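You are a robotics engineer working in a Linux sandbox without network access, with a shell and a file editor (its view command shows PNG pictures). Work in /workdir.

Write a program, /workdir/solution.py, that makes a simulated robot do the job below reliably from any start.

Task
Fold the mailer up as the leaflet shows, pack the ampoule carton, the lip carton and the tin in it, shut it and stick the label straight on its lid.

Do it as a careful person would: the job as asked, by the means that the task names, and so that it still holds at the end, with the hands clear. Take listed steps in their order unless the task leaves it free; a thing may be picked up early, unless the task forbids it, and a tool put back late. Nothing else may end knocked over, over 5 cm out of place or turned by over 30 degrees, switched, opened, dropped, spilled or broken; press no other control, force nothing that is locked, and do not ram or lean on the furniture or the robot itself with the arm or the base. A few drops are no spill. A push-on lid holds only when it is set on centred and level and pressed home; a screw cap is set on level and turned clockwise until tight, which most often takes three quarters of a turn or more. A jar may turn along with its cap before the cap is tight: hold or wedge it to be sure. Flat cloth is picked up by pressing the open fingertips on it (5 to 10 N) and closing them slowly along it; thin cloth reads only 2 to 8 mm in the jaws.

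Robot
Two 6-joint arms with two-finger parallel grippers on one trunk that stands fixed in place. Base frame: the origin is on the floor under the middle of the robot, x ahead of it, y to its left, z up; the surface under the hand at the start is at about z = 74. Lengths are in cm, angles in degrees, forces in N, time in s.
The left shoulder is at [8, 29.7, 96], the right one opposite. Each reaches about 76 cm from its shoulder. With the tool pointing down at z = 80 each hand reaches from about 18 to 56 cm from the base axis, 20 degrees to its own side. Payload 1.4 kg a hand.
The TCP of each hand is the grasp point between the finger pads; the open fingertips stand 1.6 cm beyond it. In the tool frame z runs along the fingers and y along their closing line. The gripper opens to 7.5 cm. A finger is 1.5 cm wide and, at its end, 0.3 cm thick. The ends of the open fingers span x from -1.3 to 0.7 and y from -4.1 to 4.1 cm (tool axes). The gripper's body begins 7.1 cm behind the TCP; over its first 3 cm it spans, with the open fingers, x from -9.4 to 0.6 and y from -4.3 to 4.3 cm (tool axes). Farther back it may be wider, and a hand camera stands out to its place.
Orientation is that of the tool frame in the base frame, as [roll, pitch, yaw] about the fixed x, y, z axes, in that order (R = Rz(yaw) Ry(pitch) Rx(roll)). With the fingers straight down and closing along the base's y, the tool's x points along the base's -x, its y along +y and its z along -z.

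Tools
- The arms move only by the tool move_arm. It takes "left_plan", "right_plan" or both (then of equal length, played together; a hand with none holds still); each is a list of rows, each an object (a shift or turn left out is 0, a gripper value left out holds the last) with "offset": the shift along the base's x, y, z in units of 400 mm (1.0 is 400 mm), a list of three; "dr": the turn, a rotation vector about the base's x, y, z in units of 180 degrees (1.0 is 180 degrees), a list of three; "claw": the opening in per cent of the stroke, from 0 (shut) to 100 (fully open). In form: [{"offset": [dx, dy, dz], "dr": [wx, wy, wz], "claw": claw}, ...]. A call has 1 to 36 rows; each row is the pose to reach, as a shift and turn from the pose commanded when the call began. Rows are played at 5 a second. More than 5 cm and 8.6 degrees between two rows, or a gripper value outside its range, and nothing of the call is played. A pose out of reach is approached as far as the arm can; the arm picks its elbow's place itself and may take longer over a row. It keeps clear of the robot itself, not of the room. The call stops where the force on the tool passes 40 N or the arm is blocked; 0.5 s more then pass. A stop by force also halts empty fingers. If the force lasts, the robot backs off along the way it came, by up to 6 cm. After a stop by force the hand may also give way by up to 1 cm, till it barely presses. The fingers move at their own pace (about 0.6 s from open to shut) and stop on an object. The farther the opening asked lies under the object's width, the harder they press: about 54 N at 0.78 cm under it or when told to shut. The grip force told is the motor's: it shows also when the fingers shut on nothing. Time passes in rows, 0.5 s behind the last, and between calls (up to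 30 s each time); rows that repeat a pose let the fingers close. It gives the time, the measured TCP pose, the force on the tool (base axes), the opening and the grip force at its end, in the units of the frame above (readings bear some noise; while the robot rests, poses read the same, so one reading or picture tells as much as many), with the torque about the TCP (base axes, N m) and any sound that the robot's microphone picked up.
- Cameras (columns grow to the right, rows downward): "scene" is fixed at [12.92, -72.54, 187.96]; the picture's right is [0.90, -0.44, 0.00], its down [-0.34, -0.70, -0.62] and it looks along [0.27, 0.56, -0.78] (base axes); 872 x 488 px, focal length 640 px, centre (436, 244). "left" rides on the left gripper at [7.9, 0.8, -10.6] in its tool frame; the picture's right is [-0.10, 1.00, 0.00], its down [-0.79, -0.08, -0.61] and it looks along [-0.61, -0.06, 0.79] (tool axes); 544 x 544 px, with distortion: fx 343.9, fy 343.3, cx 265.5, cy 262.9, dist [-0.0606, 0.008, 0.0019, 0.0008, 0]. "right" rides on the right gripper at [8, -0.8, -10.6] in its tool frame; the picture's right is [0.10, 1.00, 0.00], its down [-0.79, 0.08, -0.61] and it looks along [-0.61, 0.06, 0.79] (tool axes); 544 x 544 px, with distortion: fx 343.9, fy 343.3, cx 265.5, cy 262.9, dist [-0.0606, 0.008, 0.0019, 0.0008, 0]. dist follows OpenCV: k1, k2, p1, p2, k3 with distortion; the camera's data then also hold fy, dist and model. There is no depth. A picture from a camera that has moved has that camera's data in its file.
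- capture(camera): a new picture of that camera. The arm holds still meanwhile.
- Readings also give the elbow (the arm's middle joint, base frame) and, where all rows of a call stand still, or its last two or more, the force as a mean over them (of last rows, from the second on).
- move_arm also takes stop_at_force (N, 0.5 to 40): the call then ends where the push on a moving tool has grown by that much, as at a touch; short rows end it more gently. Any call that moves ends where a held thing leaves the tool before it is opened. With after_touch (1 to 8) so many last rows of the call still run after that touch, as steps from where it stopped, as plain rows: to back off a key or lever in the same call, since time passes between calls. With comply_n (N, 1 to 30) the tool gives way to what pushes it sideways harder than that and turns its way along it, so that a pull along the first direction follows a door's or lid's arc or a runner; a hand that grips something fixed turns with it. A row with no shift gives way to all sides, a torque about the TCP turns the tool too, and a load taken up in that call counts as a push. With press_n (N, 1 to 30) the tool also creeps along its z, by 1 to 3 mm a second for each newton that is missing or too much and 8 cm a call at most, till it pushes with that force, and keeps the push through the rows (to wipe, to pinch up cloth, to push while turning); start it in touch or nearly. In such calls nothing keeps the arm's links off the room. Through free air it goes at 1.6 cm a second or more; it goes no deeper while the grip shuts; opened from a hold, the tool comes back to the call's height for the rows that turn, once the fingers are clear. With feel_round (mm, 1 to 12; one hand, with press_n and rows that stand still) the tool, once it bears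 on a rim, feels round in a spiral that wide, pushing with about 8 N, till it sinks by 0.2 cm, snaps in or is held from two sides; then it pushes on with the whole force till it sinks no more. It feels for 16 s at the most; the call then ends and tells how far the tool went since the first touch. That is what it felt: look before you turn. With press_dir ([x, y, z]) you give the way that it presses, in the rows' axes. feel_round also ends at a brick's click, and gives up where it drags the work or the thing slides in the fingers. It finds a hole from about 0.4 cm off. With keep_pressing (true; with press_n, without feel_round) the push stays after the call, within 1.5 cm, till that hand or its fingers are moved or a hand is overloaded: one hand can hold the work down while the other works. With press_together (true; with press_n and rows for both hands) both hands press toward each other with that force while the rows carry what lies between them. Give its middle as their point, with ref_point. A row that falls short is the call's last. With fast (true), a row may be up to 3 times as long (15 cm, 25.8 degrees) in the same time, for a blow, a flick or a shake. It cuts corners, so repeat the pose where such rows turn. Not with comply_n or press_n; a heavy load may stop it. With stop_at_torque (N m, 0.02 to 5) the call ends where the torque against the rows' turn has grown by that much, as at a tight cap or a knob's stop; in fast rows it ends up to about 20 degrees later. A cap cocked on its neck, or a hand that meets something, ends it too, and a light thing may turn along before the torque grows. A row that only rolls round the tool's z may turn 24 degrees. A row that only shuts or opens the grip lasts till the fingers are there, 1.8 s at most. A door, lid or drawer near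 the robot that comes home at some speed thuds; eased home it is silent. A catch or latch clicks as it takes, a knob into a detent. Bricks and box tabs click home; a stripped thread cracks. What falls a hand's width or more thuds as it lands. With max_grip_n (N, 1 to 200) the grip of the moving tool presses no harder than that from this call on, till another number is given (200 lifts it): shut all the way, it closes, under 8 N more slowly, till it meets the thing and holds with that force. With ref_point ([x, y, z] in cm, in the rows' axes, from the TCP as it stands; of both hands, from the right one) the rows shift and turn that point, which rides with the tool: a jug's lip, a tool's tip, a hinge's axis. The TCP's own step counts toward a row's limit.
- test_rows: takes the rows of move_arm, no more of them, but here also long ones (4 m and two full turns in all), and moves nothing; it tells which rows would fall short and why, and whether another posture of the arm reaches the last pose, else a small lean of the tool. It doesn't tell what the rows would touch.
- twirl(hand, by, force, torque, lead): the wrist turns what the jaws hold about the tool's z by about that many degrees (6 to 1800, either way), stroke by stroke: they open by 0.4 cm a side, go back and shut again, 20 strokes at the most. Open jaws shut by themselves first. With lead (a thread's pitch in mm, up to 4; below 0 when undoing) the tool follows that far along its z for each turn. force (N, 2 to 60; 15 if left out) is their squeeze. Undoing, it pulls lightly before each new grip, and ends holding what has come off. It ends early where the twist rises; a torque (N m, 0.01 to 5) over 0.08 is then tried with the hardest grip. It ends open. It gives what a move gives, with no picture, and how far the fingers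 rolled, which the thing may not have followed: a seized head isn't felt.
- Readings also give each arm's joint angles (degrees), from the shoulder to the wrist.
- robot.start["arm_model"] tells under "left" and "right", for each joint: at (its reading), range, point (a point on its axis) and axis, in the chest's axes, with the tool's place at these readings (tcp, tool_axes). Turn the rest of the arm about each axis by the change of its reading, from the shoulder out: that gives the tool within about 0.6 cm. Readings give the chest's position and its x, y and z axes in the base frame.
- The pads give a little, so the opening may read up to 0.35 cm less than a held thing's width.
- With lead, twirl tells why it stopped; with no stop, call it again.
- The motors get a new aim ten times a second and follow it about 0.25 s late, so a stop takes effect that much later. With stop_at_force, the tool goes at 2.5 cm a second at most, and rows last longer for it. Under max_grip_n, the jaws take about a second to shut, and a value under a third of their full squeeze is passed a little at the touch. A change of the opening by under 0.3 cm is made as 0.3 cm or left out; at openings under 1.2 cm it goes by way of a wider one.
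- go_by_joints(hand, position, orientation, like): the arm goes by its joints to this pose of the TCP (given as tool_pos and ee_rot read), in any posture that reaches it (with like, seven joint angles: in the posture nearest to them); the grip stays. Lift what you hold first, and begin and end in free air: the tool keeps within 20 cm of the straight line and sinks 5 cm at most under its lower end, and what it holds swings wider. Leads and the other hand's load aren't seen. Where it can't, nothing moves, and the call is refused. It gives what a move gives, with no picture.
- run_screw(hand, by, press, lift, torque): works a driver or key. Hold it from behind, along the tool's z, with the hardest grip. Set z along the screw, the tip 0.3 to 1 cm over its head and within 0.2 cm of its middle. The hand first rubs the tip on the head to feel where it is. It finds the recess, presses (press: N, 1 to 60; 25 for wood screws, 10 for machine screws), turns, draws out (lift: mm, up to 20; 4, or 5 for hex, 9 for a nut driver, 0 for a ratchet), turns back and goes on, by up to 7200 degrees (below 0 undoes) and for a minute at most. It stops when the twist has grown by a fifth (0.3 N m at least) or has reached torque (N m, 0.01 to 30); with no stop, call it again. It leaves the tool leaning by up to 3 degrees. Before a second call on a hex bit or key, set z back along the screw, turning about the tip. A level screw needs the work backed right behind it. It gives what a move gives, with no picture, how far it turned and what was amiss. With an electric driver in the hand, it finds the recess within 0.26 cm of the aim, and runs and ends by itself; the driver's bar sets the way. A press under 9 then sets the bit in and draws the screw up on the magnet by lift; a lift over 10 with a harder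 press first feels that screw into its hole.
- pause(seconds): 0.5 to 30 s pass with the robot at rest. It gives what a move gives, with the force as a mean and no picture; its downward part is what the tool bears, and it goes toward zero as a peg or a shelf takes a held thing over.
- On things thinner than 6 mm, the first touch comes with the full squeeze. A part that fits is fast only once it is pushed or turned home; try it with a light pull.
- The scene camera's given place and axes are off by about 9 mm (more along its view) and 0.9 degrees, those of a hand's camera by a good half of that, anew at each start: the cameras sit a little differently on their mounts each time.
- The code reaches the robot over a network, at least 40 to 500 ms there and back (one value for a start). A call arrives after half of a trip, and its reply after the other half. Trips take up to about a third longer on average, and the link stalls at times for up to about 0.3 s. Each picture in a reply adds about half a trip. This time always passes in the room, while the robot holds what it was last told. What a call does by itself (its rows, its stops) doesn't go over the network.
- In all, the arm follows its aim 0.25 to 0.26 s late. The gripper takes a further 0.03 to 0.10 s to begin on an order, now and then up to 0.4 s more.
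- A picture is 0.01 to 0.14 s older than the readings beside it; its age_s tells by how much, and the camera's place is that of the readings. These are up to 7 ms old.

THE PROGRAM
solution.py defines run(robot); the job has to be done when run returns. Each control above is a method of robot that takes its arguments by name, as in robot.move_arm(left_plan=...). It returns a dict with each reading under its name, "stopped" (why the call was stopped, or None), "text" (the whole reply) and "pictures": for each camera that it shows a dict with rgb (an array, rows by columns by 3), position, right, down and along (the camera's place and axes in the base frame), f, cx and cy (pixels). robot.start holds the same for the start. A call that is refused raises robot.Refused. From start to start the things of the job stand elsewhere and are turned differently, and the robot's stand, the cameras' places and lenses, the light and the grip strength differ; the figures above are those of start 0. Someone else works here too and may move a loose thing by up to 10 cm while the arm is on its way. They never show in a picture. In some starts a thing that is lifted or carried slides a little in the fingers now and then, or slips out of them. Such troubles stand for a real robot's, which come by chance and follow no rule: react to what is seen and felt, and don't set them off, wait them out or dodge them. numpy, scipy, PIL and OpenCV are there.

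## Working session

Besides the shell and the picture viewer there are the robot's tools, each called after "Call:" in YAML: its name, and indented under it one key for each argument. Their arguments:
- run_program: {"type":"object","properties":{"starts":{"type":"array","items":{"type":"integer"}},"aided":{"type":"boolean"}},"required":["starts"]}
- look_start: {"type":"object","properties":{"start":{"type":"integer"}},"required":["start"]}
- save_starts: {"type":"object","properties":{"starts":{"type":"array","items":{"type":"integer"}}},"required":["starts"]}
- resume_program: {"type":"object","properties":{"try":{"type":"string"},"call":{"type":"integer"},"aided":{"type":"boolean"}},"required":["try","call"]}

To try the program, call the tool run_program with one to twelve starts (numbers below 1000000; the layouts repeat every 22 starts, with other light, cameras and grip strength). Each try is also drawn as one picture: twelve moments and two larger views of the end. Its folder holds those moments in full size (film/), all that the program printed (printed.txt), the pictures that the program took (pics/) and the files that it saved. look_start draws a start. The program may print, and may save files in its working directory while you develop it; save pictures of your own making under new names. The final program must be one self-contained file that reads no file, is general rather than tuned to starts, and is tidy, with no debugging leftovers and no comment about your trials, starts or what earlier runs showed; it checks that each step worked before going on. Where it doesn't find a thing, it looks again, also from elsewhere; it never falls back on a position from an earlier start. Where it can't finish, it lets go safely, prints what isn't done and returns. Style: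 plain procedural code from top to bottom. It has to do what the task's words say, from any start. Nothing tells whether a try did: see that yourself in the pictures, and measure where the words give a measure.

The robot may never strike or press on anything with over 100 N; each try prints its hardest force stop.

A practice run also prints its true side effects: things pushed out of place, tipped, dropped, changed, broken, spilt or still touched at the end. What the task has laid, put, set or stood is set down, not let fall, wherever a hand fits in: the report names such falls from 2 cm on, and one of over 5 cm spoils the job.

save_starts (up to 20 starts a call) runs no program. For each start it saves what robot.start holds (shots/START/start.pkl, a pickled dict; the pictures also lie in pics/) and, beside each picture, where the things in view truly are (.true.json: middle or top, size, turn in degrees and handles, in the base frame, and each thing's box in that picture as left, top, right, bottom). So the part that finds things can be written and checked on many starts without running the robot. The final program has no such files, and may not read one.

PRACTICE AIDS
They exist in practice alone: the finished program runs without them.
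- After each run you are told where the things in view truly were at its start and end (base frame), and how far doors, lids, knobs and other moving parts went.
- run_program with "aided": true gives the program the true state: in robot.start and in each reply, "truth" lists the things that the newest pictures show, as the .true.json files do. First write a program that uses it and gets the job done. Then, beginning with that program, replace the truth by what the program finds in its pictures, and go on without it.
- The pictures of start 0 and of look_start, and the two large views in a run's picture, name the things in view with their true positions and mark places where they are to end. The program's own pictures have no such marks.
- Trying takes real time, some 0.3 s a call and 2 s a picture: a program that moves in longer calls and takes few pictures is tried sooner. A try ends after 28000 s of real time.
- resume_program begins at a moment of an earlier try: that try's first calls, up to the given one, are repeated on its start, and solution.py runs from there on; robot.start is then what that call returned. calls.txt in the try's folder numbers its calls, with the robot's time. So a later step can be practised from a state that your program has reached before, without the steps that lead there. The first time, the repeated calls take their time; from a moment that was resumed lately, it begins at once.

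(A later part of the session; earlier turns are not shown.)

```bash
cd /workdir; sed -n 361,476p runs/073_start3/log.txt | cut -c1-250
```

```text
== 313_fold_lid_flaps t=540.6
#315 true_up l tip 15.5 6.3 16.6 err -0.1 0.4 0.2 F -2 -3 0 g4.59 | 38.4,0.1,-90 t0 bw:90 lbe:90 lfe:90 liw:92 low:90 lwT:87
#317 cap l 38.4,0.1,-90 t0 bw:90 lbe:90 lfe:90 liw:92 low:90 lwT:87
   fit l ok sh 0.77 st 0.05 n592 cam 0.0 0.2 M 38.6 -0.2 -89 (d 0.2 -0.3 1.0)
#318 hold_lid l tip 7.0 6.1 12.2 err -0.2 0.2 0.2 F 2 0 3 g4.59 | 38.4,0.0,-90 t0 bw:90 lbe:90 lfe:90 liw:92 low:90 lwT:87
#319 pinch l tip 7.0 6.0 12.2 err -0.2 0.1 0.2 F 1 -2 4 g0.21 | 38.7,-0.1,-89 t0 bw:90 lbe:90 lfe:90 liw:92 low:90 lwT:87
#320 hold_lid l tip 7.0 5.9 12.2 err -0.2 0.1 0.3 F 0 5 -1 g0.21 | 38.8,-0.1,-89 t0 bw:90 lbe:90 lfe:90 liw:92 low:90 lwT:87
#322 cap r 38.8,-0.1,-89 t0 bw:90 lbe:90 lfe:90 liw:92 low:90 lwT:87
   fit r ok sh 0.80 st 0.00 n226 cam 0.0 0.0 M 38.6 0.4 -89 (d -0.2 0.5 0.0)
#323 pinch_fold r tip 0.9 10.0 21.9 err -0.1 -0.2 -0.3 F 2 -6 -1 g2.8 | 38.7,-0.1,-89 t0 bw:90 lbe:90 lfe:90 liw:92 low:90 lwT:87
#324 lead_round r tip 1.0 6.9 23.2 err 0.0 0.7 0.2 F -1 7 2 g1.6 | 38.8,-0.1,-89 t0 bw:90 lbe:90 lfe:90 liw:92 low:90 lwT:87 tf:4
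#325 lead_round r tip 1.0 6.4 23.2 err 0.0 0.9 0.4 F 0 8 2 g2.48 | 38.8,-0.1,-90 t0 bw:90 lbe:90 lfe:90 liw:92 low:90 lwT:87 tf:10
#326 lead_round r tip 1.1 6.0 23.0 err 0.1 1.0 0.7 F 0 9 5 g3.55 | 38.9,-0.1,-91 t0 bw:90 lbe:90 lfe:90 liw:92 low:90 lwT:87 l:3 tf:15
#327 lead_round r tip 1.1 5.8 22.7 err 0.1 1.3 1.1 F 0 7 5 g4.51 | 38.9,-0.1,-91 t0 bw:90 lbe:90 lfe:90 liw:92 low:90 lwT:87 l:3 tf:21
#328 lead_round r tip 1.1 4.1 20.1 err 0.1 -0.0 -0.5 F -0 2 5 g5.3 | 38.9,-0.1,-91 t0 bw:90 lbe:90 lfe:90 liw:92 low:90 lwT:87 l:3 tf:63
#329 lead_round r tip 1.5 3.2 18.6 err 0.5 -0.7 -0.9 F -1 3 4 g5.89 | 38.8,-0.2,-91 t0 bw:90 lbe:90 lfe:90 liw:92 low:90 lwT:87 l:2 tf:85
#330 lead_round r tip 1.3 3.8 18.5 err 0.3 0.1 0.2 F -0 4 4 g6.19 | 38.8,-0.2,-90 t0 bw:90 lbe:90 lfe:90 liw:92 low:90 lwT:87 l:3 tf:87
#331 lead_round r tip 0.7 5.1 18.4 err -0.3 1.4 1.4 F -1 -1 7 g6.19 | 38.8,-0.2,-90 t0 bw:90 lbe:90 lfe:90 liw:92 low:90 lwT:87 l:3 tf:89
#332 lead_round r tip 0.3 6.9 18.6 err -0.7 3.0 2.8 F -1 -3 12 g5.68 | 38.8,-0.2,-90 t0 bw:90 lbe:90 lfe:90 liw:92 low:90 lwT:87 l:3 tf:89
#333 pinch_fold r tip 0.4 3.8 18.6 err -0.6 0.1 1.1 F -0 1 -1 g5.98 | 38.8,-0.2,-90 t0 bw:90 lbe:90 lfe:90 liw:92 low:90 lwT:87 l:2 tf:88
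#334 fold_lid_flaps r tip 6.2 4.6 25.4 err 0.0 0.1 -0.2 F -1 1 -3 g4.58 | 38.8,-0.2,-90 t0 bw:90 lbe:90 lfe:90 liw:92 low:90 lwT:87 l:2 tf:50
#335 cap r 38.8,-0.2,-90 t0 bw:90 lbe:90 lfe:90 liw:92 low:90 lwT:87 l:2 tf:50
   fit r ok sh 0.69 st 0.01 n363 cam 0.0 0.1 M 38.6 0.2 -91 (d -0.2 0.4 -0.5) tf:49/50
#337 cap r 38.8,-0.2,-90 t0 bw:90 lbe:90 lfe:90 liw:92 low:90 lwT:87 tf:50
   fit r ok sh 0.66 st 0.00 n399 cam 0.1 0.2 M 38.5 0.1 -90 (d -0.3 0.3 0.3)
#338 pinch_fold r tip 12.5 9.5 12.2 err -0.0 -0.3 0.0 F 3 6 -1 g2.82 | 38.8,-0.2,-90 t0 lbe:90 liw:92 low:90 lwT:87 rbe:90 rwT:90 tf:50
#339 lead_round r tip 13.2 6.8 12.3 err 0.0 0.4 0.1 F 1 4 -1 g1.62 | 38.8,-0.2,-90 t0 lbe:90 liw:92 low:90 lwT:87 rbe:90 rlW:8 rwT:90 tf:50
#340 lead_round r tip 13.0 6.3 12.3 err -0.0 0.5 0.2 F 1 6 -0 g2.0 | 38.7,-0.2,-90 t0 lbe:90 liw:92 low:90 lwT:87 rbe:90 rlW:13 rwT:90 tf:50
#341 lead_round r tip 12.9 6.0 12.3 err 0.2 0.6 0.2 F 2 6 -3 g2.78 | 38.5,-0.2,-90 t0 lbe:90 liw:92 low:90 lwT:87 rbe:90 rlW:18 rwT:90 tf:50
#342 lead_round r tip 12.3 5.6 12.3 err 0.1 0.5 0.2 F 5 6 -1 g3.47 | 38.5,-0.2,-91 t0 lbe:90 liw:92 low:90 lwT:87 rbe:90 rlW:32 rwT:90 tf:50
#343 lead_round r tip 11.4 4.9 12.3 err -0.2 0.1 0.1 F 5 6 -1 g4.06 | 38.4,-0.2,-91 t0 lbe:90 liw:92 low:90 lwT:87 rbe:90 rlW:55 row:90 rwT:90
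#344 lead_round r tip 10.8 5.0 12.2 err 0.0 0.4 0.0 F 3 7 -2 g4.45 | 38.4,-0.2,-91 t0 lbe:90 liw:92 lwT:87 rbe:90 riw:90 rlW:66 row:90 rwT:90
#345 lead_round r tip 10.0 4.7 12.1 err 0.0 0.2 -0.0 F 4 5 -1 g4.74 | 38.4,-0.2,-90 t0 lbe:90 liw:92 lwT:87 rbe:90 riw:90 rlW:84 row:90 rwT:90
#346 lead_round r tip 9.2 4.4 12.0 err 0.2 -0.1 -0.1 F 3 4 -1 g4.75 | 38.4,-0.2,-90 t0 lbe:90 liw:92 lwT:87 rbe:90 riw:90 rlW:97 row:90 rwT:90
#347 lead_round r tip 8.0 4.5 12.2 err -0.0 -0.1 0.1 F 2 -3 -1 g4.45 | 38.3,-0.2,-90 t0 lbe:90 liw:92 lwT:87 rbe:90 riw:90 rlW:117 row:90 rwT:90
#348 lead_round r tip 7.1 5.2 12.3 err -0.1 0.3 0.1 F 2 -1 1 g3.97 | 38.4,-0.3,-89 t0 lbe:90 liw:92 lwT:87 rbe:90 riw:90 rlW:139 row:90 rwT:90
#349 pinch_fold r tip 6.9 4.5 11.8 err 0.2 -0.2 -0.3 F 2 5 -0 g2.67 | 38.5,-0.2,-89 t0 lbe:90 liw:92 lwT:87 rbe:90 riw:90 rlW:138 row:90 rwT:90
#350 pinch_fold r tip 6.9 5.4 11.8 err 0.2 -0.3 -0.3 F 1 -3 -0 g0.54 | 38.4,-0.1,-90 t0 lbe:90 liw:92 lwT:87 rbe:90 riw:90 rlW:172 row:90 rwT:90
#351 fold_lid_flaps l tip 6.9 5.6 12.2 err -0.1 -0.2 0.3 F -0 -2 -0 g3.5 | 38.6,0.0,-91 t0 lbe:90 liw:92 lwT:87 rbe:90 riw:90 rlW:172 row:90 rwT:90
#352 fold_lid_flaps l tip 15.6 5.8 16.7 err 0.2 0.1 0.3 F -2 -5 -2 g3.5 | 38.6,0.0,-91 t0 bw:90 rbe:90 rfe:90 riw:90 rlW:172 row:90 rwT:90 tf:50
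#354 cap l 38.6,0.0,-91 t0 bw:90 rbe:90 rfe:90 riw:90 rlW:172 row:90 rwT:90 tf:50
   fit l ok sh 0.70 st 0.02 n327 cam 0.0 0.2 M 38.6 -0.7 -90 (d 0.0 -0.7 0.9)
#355 pinch_fold l tip 12.4 9.8 12.1 err -0.1 0.2 -0.1 F 3 8 -1 g2.82 | 38.6,0.1,-91 t0 lbe:90 lwT:87 rbe:90 riw:90 rlW:172 row:90 rwT:90 tf:50
#356 lead_round l tip 13.1 6.9 12.4 err -0.1 0.5 0.2 F -0 5 -0 g1.62 | 38.6,0.1,-91 t0 lbe:90 llW:11 lwT:87 rbe:90 riw:90 rlW:172 row:90 rwT:90 tf:50
#357 lead_round l tip 12.9 6.0 12.3 err -0.2 0.3 0.2 F 2 7 -1 g1.98 | 38.5,0.1,-90 t0 lbe:90 llW:17 lwT:87 rbe:90 riw:90 rlW:172 row:90 rwT:90 tf:50
#358 lead_round l tip 12.9 5.8 12.4 err 0.2 0.5 0.2 F 5 10 -2 g2.77 | 38.3,0.1,-89 t0 lbe:90 llW:19 lwT:87 rbe:90 riw:90 rlW:172 row:90 rwT:90 tf:50
#359 lead_round l tip 12.6 5.7 12.4 err 0.4 0.7 0.3 F 5 9 -1 g3.46 | 38.2,0.1,-89 t0 lbe:90 llW:27 lwT:87 rbe:90 riw:90 rlW:172 row:90 rwT:90 tf:50
#360 lead_round l tip 11.3 4.8 12.3 err -0.2 0.1 0.2 F 4 5 -1 g4.03 | 38.2,0.1,-89 t0 lbe:90 llW:63 low:90 lwT:87 rbe:90 riw:90 rlW:172 row:90 rwT:90
#361 lead_round l tip 10.5 4.2 12.2 err -0.3 -0.3 0.1 F 3 6 -1 g4.45 | 38.3,0.2,-90 t0 lbe:90 liw:92 llW:85 low:90 lwT:87 rbe:90 riw:90 rlW:172 rwT:90
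#362 lead_round l tip 9.8 4.1 12.3 err -0.2 -0.3 0.1 F 4 4 -1 g4.74 | 38.3,0.2,-90 t0 lbe:90 liw:92 llW:99 low:90 lwT:87 rbe:90 riw:90 rlW:172 rwT:90
#363 lead_round l tip 8.8 4.2 12.3 err -0.2 -0.2 0.2 F 3 7 -2 g4.75 | 38.4,0.3,-91 t0 lbe:90 liw:92 llW:113 low:90 lwT:87 rbe:90 riw:90 rlW:172 rwT:90
#364 lead_round l tip 8.0 4.2 12.2 err -0.1 -0.3 0.1 F 1 -5 1 g4.45 | 38.5,0.3,-91 t0 lbe:90 liw:92 llW:124 low:90 lwT:87 rbe:90 riw:90 rlW:172 rwT:90
#365 lead_round l tip 7.2 4.6 12.1 err -0.0 -0.1 -0.1 F 3 -5 2 g3.97 | 38.5,0.3,-91 t0 lbe:90 liw:92 llW:138 low:90 lwT:87 rbe:90 riw:90 rlW:172 rwT:90
#366 pinch_fold l tip 6.9 4.8 12.1 err 0.2 0.2 -0.1 F 4 4 1 g2.69 | 38.6,0.3,-92 t0 lbe:90 liw:92 llW:144 low:90 lwT:87 rbe:90 riw:90 rlW:172 rwT:90
#367 pinch_fold l tip 6.8 5.8 12.2 err 0.2 0.2 0.0 F 1 -2 2 g0.67 | 38.7,0.0,-92 t0 lbe:90 liw:92 llW:172 lwT:87 rbe:90 riw:90 rlW:172 row:90 rwT:90
#368 fold_lid_flaps l tip 16.0 4.4 15.1 err -0.3 -0.0 0.1 F -2 -4 1 g4.7 | 38.8,0.0,-93 t0 bw:90 llW:89 lwT:87 rbe:90 riw:90 rlW:172 row:90 rwT:90 tf:41
#369 cap l 38.8,0.0,-93 t0 bw:90 llW:89 lwT:87 rbe:90 riw:90 rlW:172 row:90 rwT:90 tf:41
   fit l ok sh 0.68 st 0.01 n399 cam 0.1 0.1 M 39.2 0.0 -91 (d 0.4 0.0 1.8) lW:87/89
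== 369_shut_lid t=614.2
#371 cap l 38.8,0.1,-93 t0 bw:90 llW:89 rbe:90 rfe:90 riw:90 rlW:172 row:90 rwT:90 tf:41
   fit l ok sh 0.47 st 0.02 n363 cam 0.0 0.0 M 38.8 -0.2 -91 (d -0.0 -0.3 1.6)
#372 shut_lid l tip 3.9 4.2 18.5 err -0.1 -0.5 -0.1 F 1 -0 4 g5.3 | 38.8,0.1,-93 t0 bw:90 llW:89 rbe:90 rfe:90 riw:90 rlW:172 row:90 rwT:90 tf:83
#373 shut_lid r tip 15.8 4.6 14.9 err -0.0 -0.1 -0.1 F -2 -5 1 g4.69 | 39.2,0.0,-91 t0 llW:89 lwT:87 l:2 rbe:90 rfe:90 riw:90 rlW:104 row:90 rwT:90 tf:82
#375 shut_lid l tip 4.4 -4.4 7.7 err 0.4 -0.6 0.1 F -1 1 20 g4.3 | 39.4,0.0,-91 t0 fw:91 lbe:90 lfe:90 liw:92 llW:89 low:90 lwT:87 l:87 rwT:90 tf:39
#376 shut_lid l tip 3.9 -4.0 15.5 err -0.1 -0.2 -0.0 F -0 -1 -2 g4.34 | 39.4,0.0,-91 t0 fw:91 lfe:90 llW:89 lwT:87 l:51 rbe:90 rlW:103 row:90 rwT:90 tf:47
#377 cap l 39.4,0.0,-91 t0 fw:91 lfe:90 llW:89 lwT:87 l:51 rbe:90 rlW:103 row:90 rwT:90 tf:47
   fit l BAD sh 0.44 st 0.25 n501 cam 0.0 0.1 M 39.0 -0.2 -91 (d -0.4 -0.2 0.2) l:56/51 tf:90/47
PRINT Trying again, as the mailer is not as expected.
#378 back_off l tip 3.9 -4.0 15.6 err -0.0 -0.1 0.0 F 2 -1 -1 g6.14 | 39.4,0.0,-91 t0 fw:91 lfe:90 llW:89 lwT:87 l:51 rbe:90 rlW:103 row:90 rwT:90 tf:47
#378 back_off r tip 15.8 4.6 15.0 err -0.1 -0.1 0.0 F -0 -1 -1 g6.5 | 39.4,0.0,-91 t0 fw:91 lfe:90 llW:89 lwT:87 l:51 rbe:90 rlW:103 row:90 rwT:90 tf:47
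#379 back_off l tip 3.8 -3.9 24.5 err -0.1 0.0 -0.0 F 4 -5 -3 g6.14 | 39.4,0.0,-91 t0 bw:91 llW:89 lwT:87 l:51 rbe:90 riw:90 rlW:103 row:90 rwT:90 tf:47
#380 back_off r tip 15.8 4.5 23.9 err -0.0 -0.1 -0.1 F 0 2 -2 g6.5 | 39.4,0.0,-91 t0 fw:91 llW:89 lwT:87 l:51 rbe:90 riw:90 rlW:103 row:90 rwT:90 tf:47
#383 cap l 39.4,0.0,-91 t0 lfe:90 liw:92 llW:89 low:90 lwT:87 rlW:103 row:90 rwT:90
#384 cap r 39.4,0.0,-91 t0 lfe:90 liw:92 llW:89 low:90 lwT:87 rlW:103 row:90 rwT:90
#387 cap l 39.4,0.0,-91 t0 lfe:90 llW:89 low:90 lwT:87 l:51 riw:90 rlW:103 row:90 rwT:90 tf:47
#388 cap r 39.4,0.0,-91 t0 lfe:90 llW:89 low:90 lwT:87 l:51 riw:90 rlW:103 row:90 rwT:90 tf:47
#391 cap l 39.4,0.0,-91 t0 lfe:90 llW:89 low:90 lwT:87 l:51 riw:90 rlW:103 row:90 rwT:90 tf:47
#392 cap r 39.4,0.0,-91 t0 lfe:90 llW:89 low:90 lwT:87 l:51 riw:90 rlW:103 row:90 rwT:90 tf:47
   fit r ok sh 0.51 st 0.07 n740 cam 0.0 0.0 M 39.3 0.2 -91 (d -0.1 0.2 0.1) l:52/51 tf:88/47
   fit l ok sh 0.60 st 0.08 n672 cam 0.1 0.1 M 39.2 -0.0 -91 (d -0.2 -0.0 -0.0) l:50/51 tf:90/47
   fit r ok sh 0.53 st 0.19 n601 cam 0.0 0.1 M 39.2 0.1 -91 (d -0.2 0.1 -0.0) l:51/51 tf:90/47
   fit l ok sh 0.51 st 0.17 n505 cam 0.0 0.1 M 39.3 0.0 -91 (d -0.1 0.0 -0.1) l:52/51 tf:90/47
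   fit r ok sh 0.81 st 0.00 n251 cam 0.0 0.1 M 39.2 -0.0 -91 (d -0.2 -0.0 -0.1) l:52/51 tf:90/47
   label True [ 41.42 -39.59 -84.46] [ 41.6 -39.6 -84. ]
== 392_shut_lid t=665.3
#394 cap l 39.4,0.0,-91 t0 fw:91 lbe:90 lfe:90 liw:92 low:90 lwT:87 l:51 rlW:103 rwT:90 tf:47
   fit l ok sh 0.32 st 0.12 n359 cam 0.0 0.0 M 37.8 -1.4 -91 (d -1.6 -1.4 0.2) tf:88/47
#395 shut_lid l tip 2.5 -4.8 12.0 err 0.5 -1.0 -1.0 F 3 -4 4 g5.94 | 39.6,0.0,-91 t0 bw:91 fw:91 lfe:90 liw:92 low:90 lwT:87 l:56 riw:90 rlW:103 rwT:90 tf:48
#396 shut_lid l tip 4.7 -6.7 3.9 err 2.7 -2.7 -3.7 F -0 -0 2 g4.38 | 41.5,0.1,-96 t0 bw:91 fw:91 lbe:90 lfe:90 liw:93 low:90 lwT:87 l:84 riw:90 rlW:103 tf:66
#397 shut_lid l tip 1.7 -4.2 15.5 err -0.3 -0.1 -0.1 F -0 1 -2 g4.38 | 44.2,-1.3,-90 t0 fw:91 lbe:90 lfe:90 liw:93 low:90 lwT:87 l:52 riw:90 rlW:103 rwT:90 tf:59
#398 cap l 44.2,-1.3,-90 t0 fw:91 lbe:90 lfe:90 liw:93 low:90 lwT:87 l:52 riw:90 rlW:103 rwT:90 tf:59
   fit l BAD sh 0.30 st 0.32 n217 cam 0.0 0.0 M 39.3 -1.4 -90 (d -4.9 -0.1 0.5) l:110/52 tf:90/59
PRINT Trying again, as the mailer is not as expected.
#399 back_off l tip 1.7 -4.1 15.5 err 0.0 0.0 -0.0 F -0 -1 0 g6.19 | 44.2,-1.3,-90 t0 fw:91 lbe:90 lfe:90 liw:93 low:90 lwT:87 l:52 riw:90 rlW:103 rwT:90 tf:59
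#399 back_off r tip 13.3 -1.3 21.9 err 0.0 0.0 0.0 F 0 -1 -1 g7.39 | 44.2,-1.3,-90 t0 fw:91 lbe:90 lfe:90 liw:93 low:90 lwT:87 l:52 riw:90 rlW:103 rwT:90 tf:59
#400 back_off l tip 3.3 -3.7 25.3 err -0.1 -0.2 0.1 F 2 -5 -2 g6.19 | 44.2,-1.3,-90 t0 fw:91 lfe:90 liw:93 lwT:87 l:52 rbe:90 riw:90 rlW:103 row:90 rwT:90 tf:59
#403 cap l 44.2,-1.3,-90 t0 lfe:90 llW:89 lwT:87 riw:90 rlW:103 row:90 rwT:90 tf:59
#404 cap r 44.2,-1.3,-90 t0 lfe:90 llW:89 lwT:87 riw:90 rlW:103 row:90 rwT:90 tf:59
#407 cap l 44.2,-1.3,-90 t0 lfe:90 llW:89 low:90 lwT:87 l:52 riw:90 rlW:103 row:90 rwT:90 tf:59
#408 cap r 44.2,-1.3,-90 t0 lfe:90 llW:89 low:90 lwT:87 l:52 rfe:90 riw:90 rlW:103 row:90 rwT:90 tf:59
#411 cap l 44.2,-1.3,-90 t0 lfe:90 llW:89 low:90 lwT:87 l:52 rfe:90 riw:90 rlW:103 row:90 rwT:90 tf:59
#412 cap r 44.2,-1.3,-90 t0 lfe:90 liw:93 llW:89 low:90 lwT:87 l:52 riw:90 rlW:103 row:90 rwT:90 tf:59
   fit l ok sh 0.57 st 0.03 n704 cam 0.1 0.1 M 43.8 -1.4 270 (d -0.4 -0.1 -0.4) l:51/52 tf:87/59
   fit r ok sh 0.57 st 0.12 n679 cam 0.0 0.1 M 43.9 -1.3 -90 (d -0.3 -0.0 0.0) l:50/52 tf:90/59
   fit r ok sh 0.61 st 0.03 n631 cam 0.1 0.1 M 43.9 -1.2 -90 (d -0.3 0.1 0.1) l:52/52 tf:88/59
   fit l ok sh 0.50 st 0.12 n557 cam 0.1 0.2 M 44.1 -1.2 -90 (d -0.1 0.1 0.1) l:51/52 tf:90/59
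   fit r ok sh 0.69 st 0.00 n441 cam 0.0 0.1 M 44.0 -1.3 -90 (d -0.2 0.0 0.1) l:50/52 tf:90/59
   fit l ok sh 0.65 st 0.01 n290 cam 0.1 0.3 M 44.1 -1.1 -90 (d -0.1 0.2 0.1) l:49/52 tf:90/59
   label True [ 41.38 -39.51 -84.5 ] [ 41.6 -39.6 -84. ]
  choose hold_side_wall r {'forward': 20, 'lean': 0} cost 40.4 margin 49 q3 96 strain 7 room -0.7 (0.1s) cloud -0.7 ball 32 row 3/7 at [ 8. -4. 13.] table 9.9 beam 11.1 arm 25.7
  TRAVEL right arrive room -0.1 margin 17 cloud -0.1 ball 48 row 19/20 at [ 8. -1. 12.] table 17.6 beam 13.5 arm 25.7
#415 cap r 44.2,-1.2,-90 t0 bw:91 fw:91 llW:89 l:61 rbe:90 rfe:90 riw:90 rlW:103 row:90 rwT:90 tf:59
   fit r ok sh 0.57 st 0.03 n603 cam 0.0 0.1 M 44.1 -1.2 -89 (d -0.1 -0.0 0.6) l:49/61 tf:89/59
#416 hold_side_wall r tip 9.6 -0.3 7.2 err -0.4 0.2 4.4 F 3 -6 24 g3.39 | 44.2,-1.2,-90 t0 bw:90 fw:91 llW:89 l:88 rbe:90 rfe:90 riw:90 rlW:103 row:90 rwT:89 tf:32
#417 pinch r tip 8.4 1.2 7.3 err -1.5 1.7 4.5 F 1 -6 22 g0.0 | 45.4,-0.5,-88 t0 bw:91 fw:91 llW:89 l:87 rbe:90 rfe:90 riw:90 rlW:103 row:90 rwT:89 tf:33
PRINT Trying again, as the right hand missed the side wall.
```

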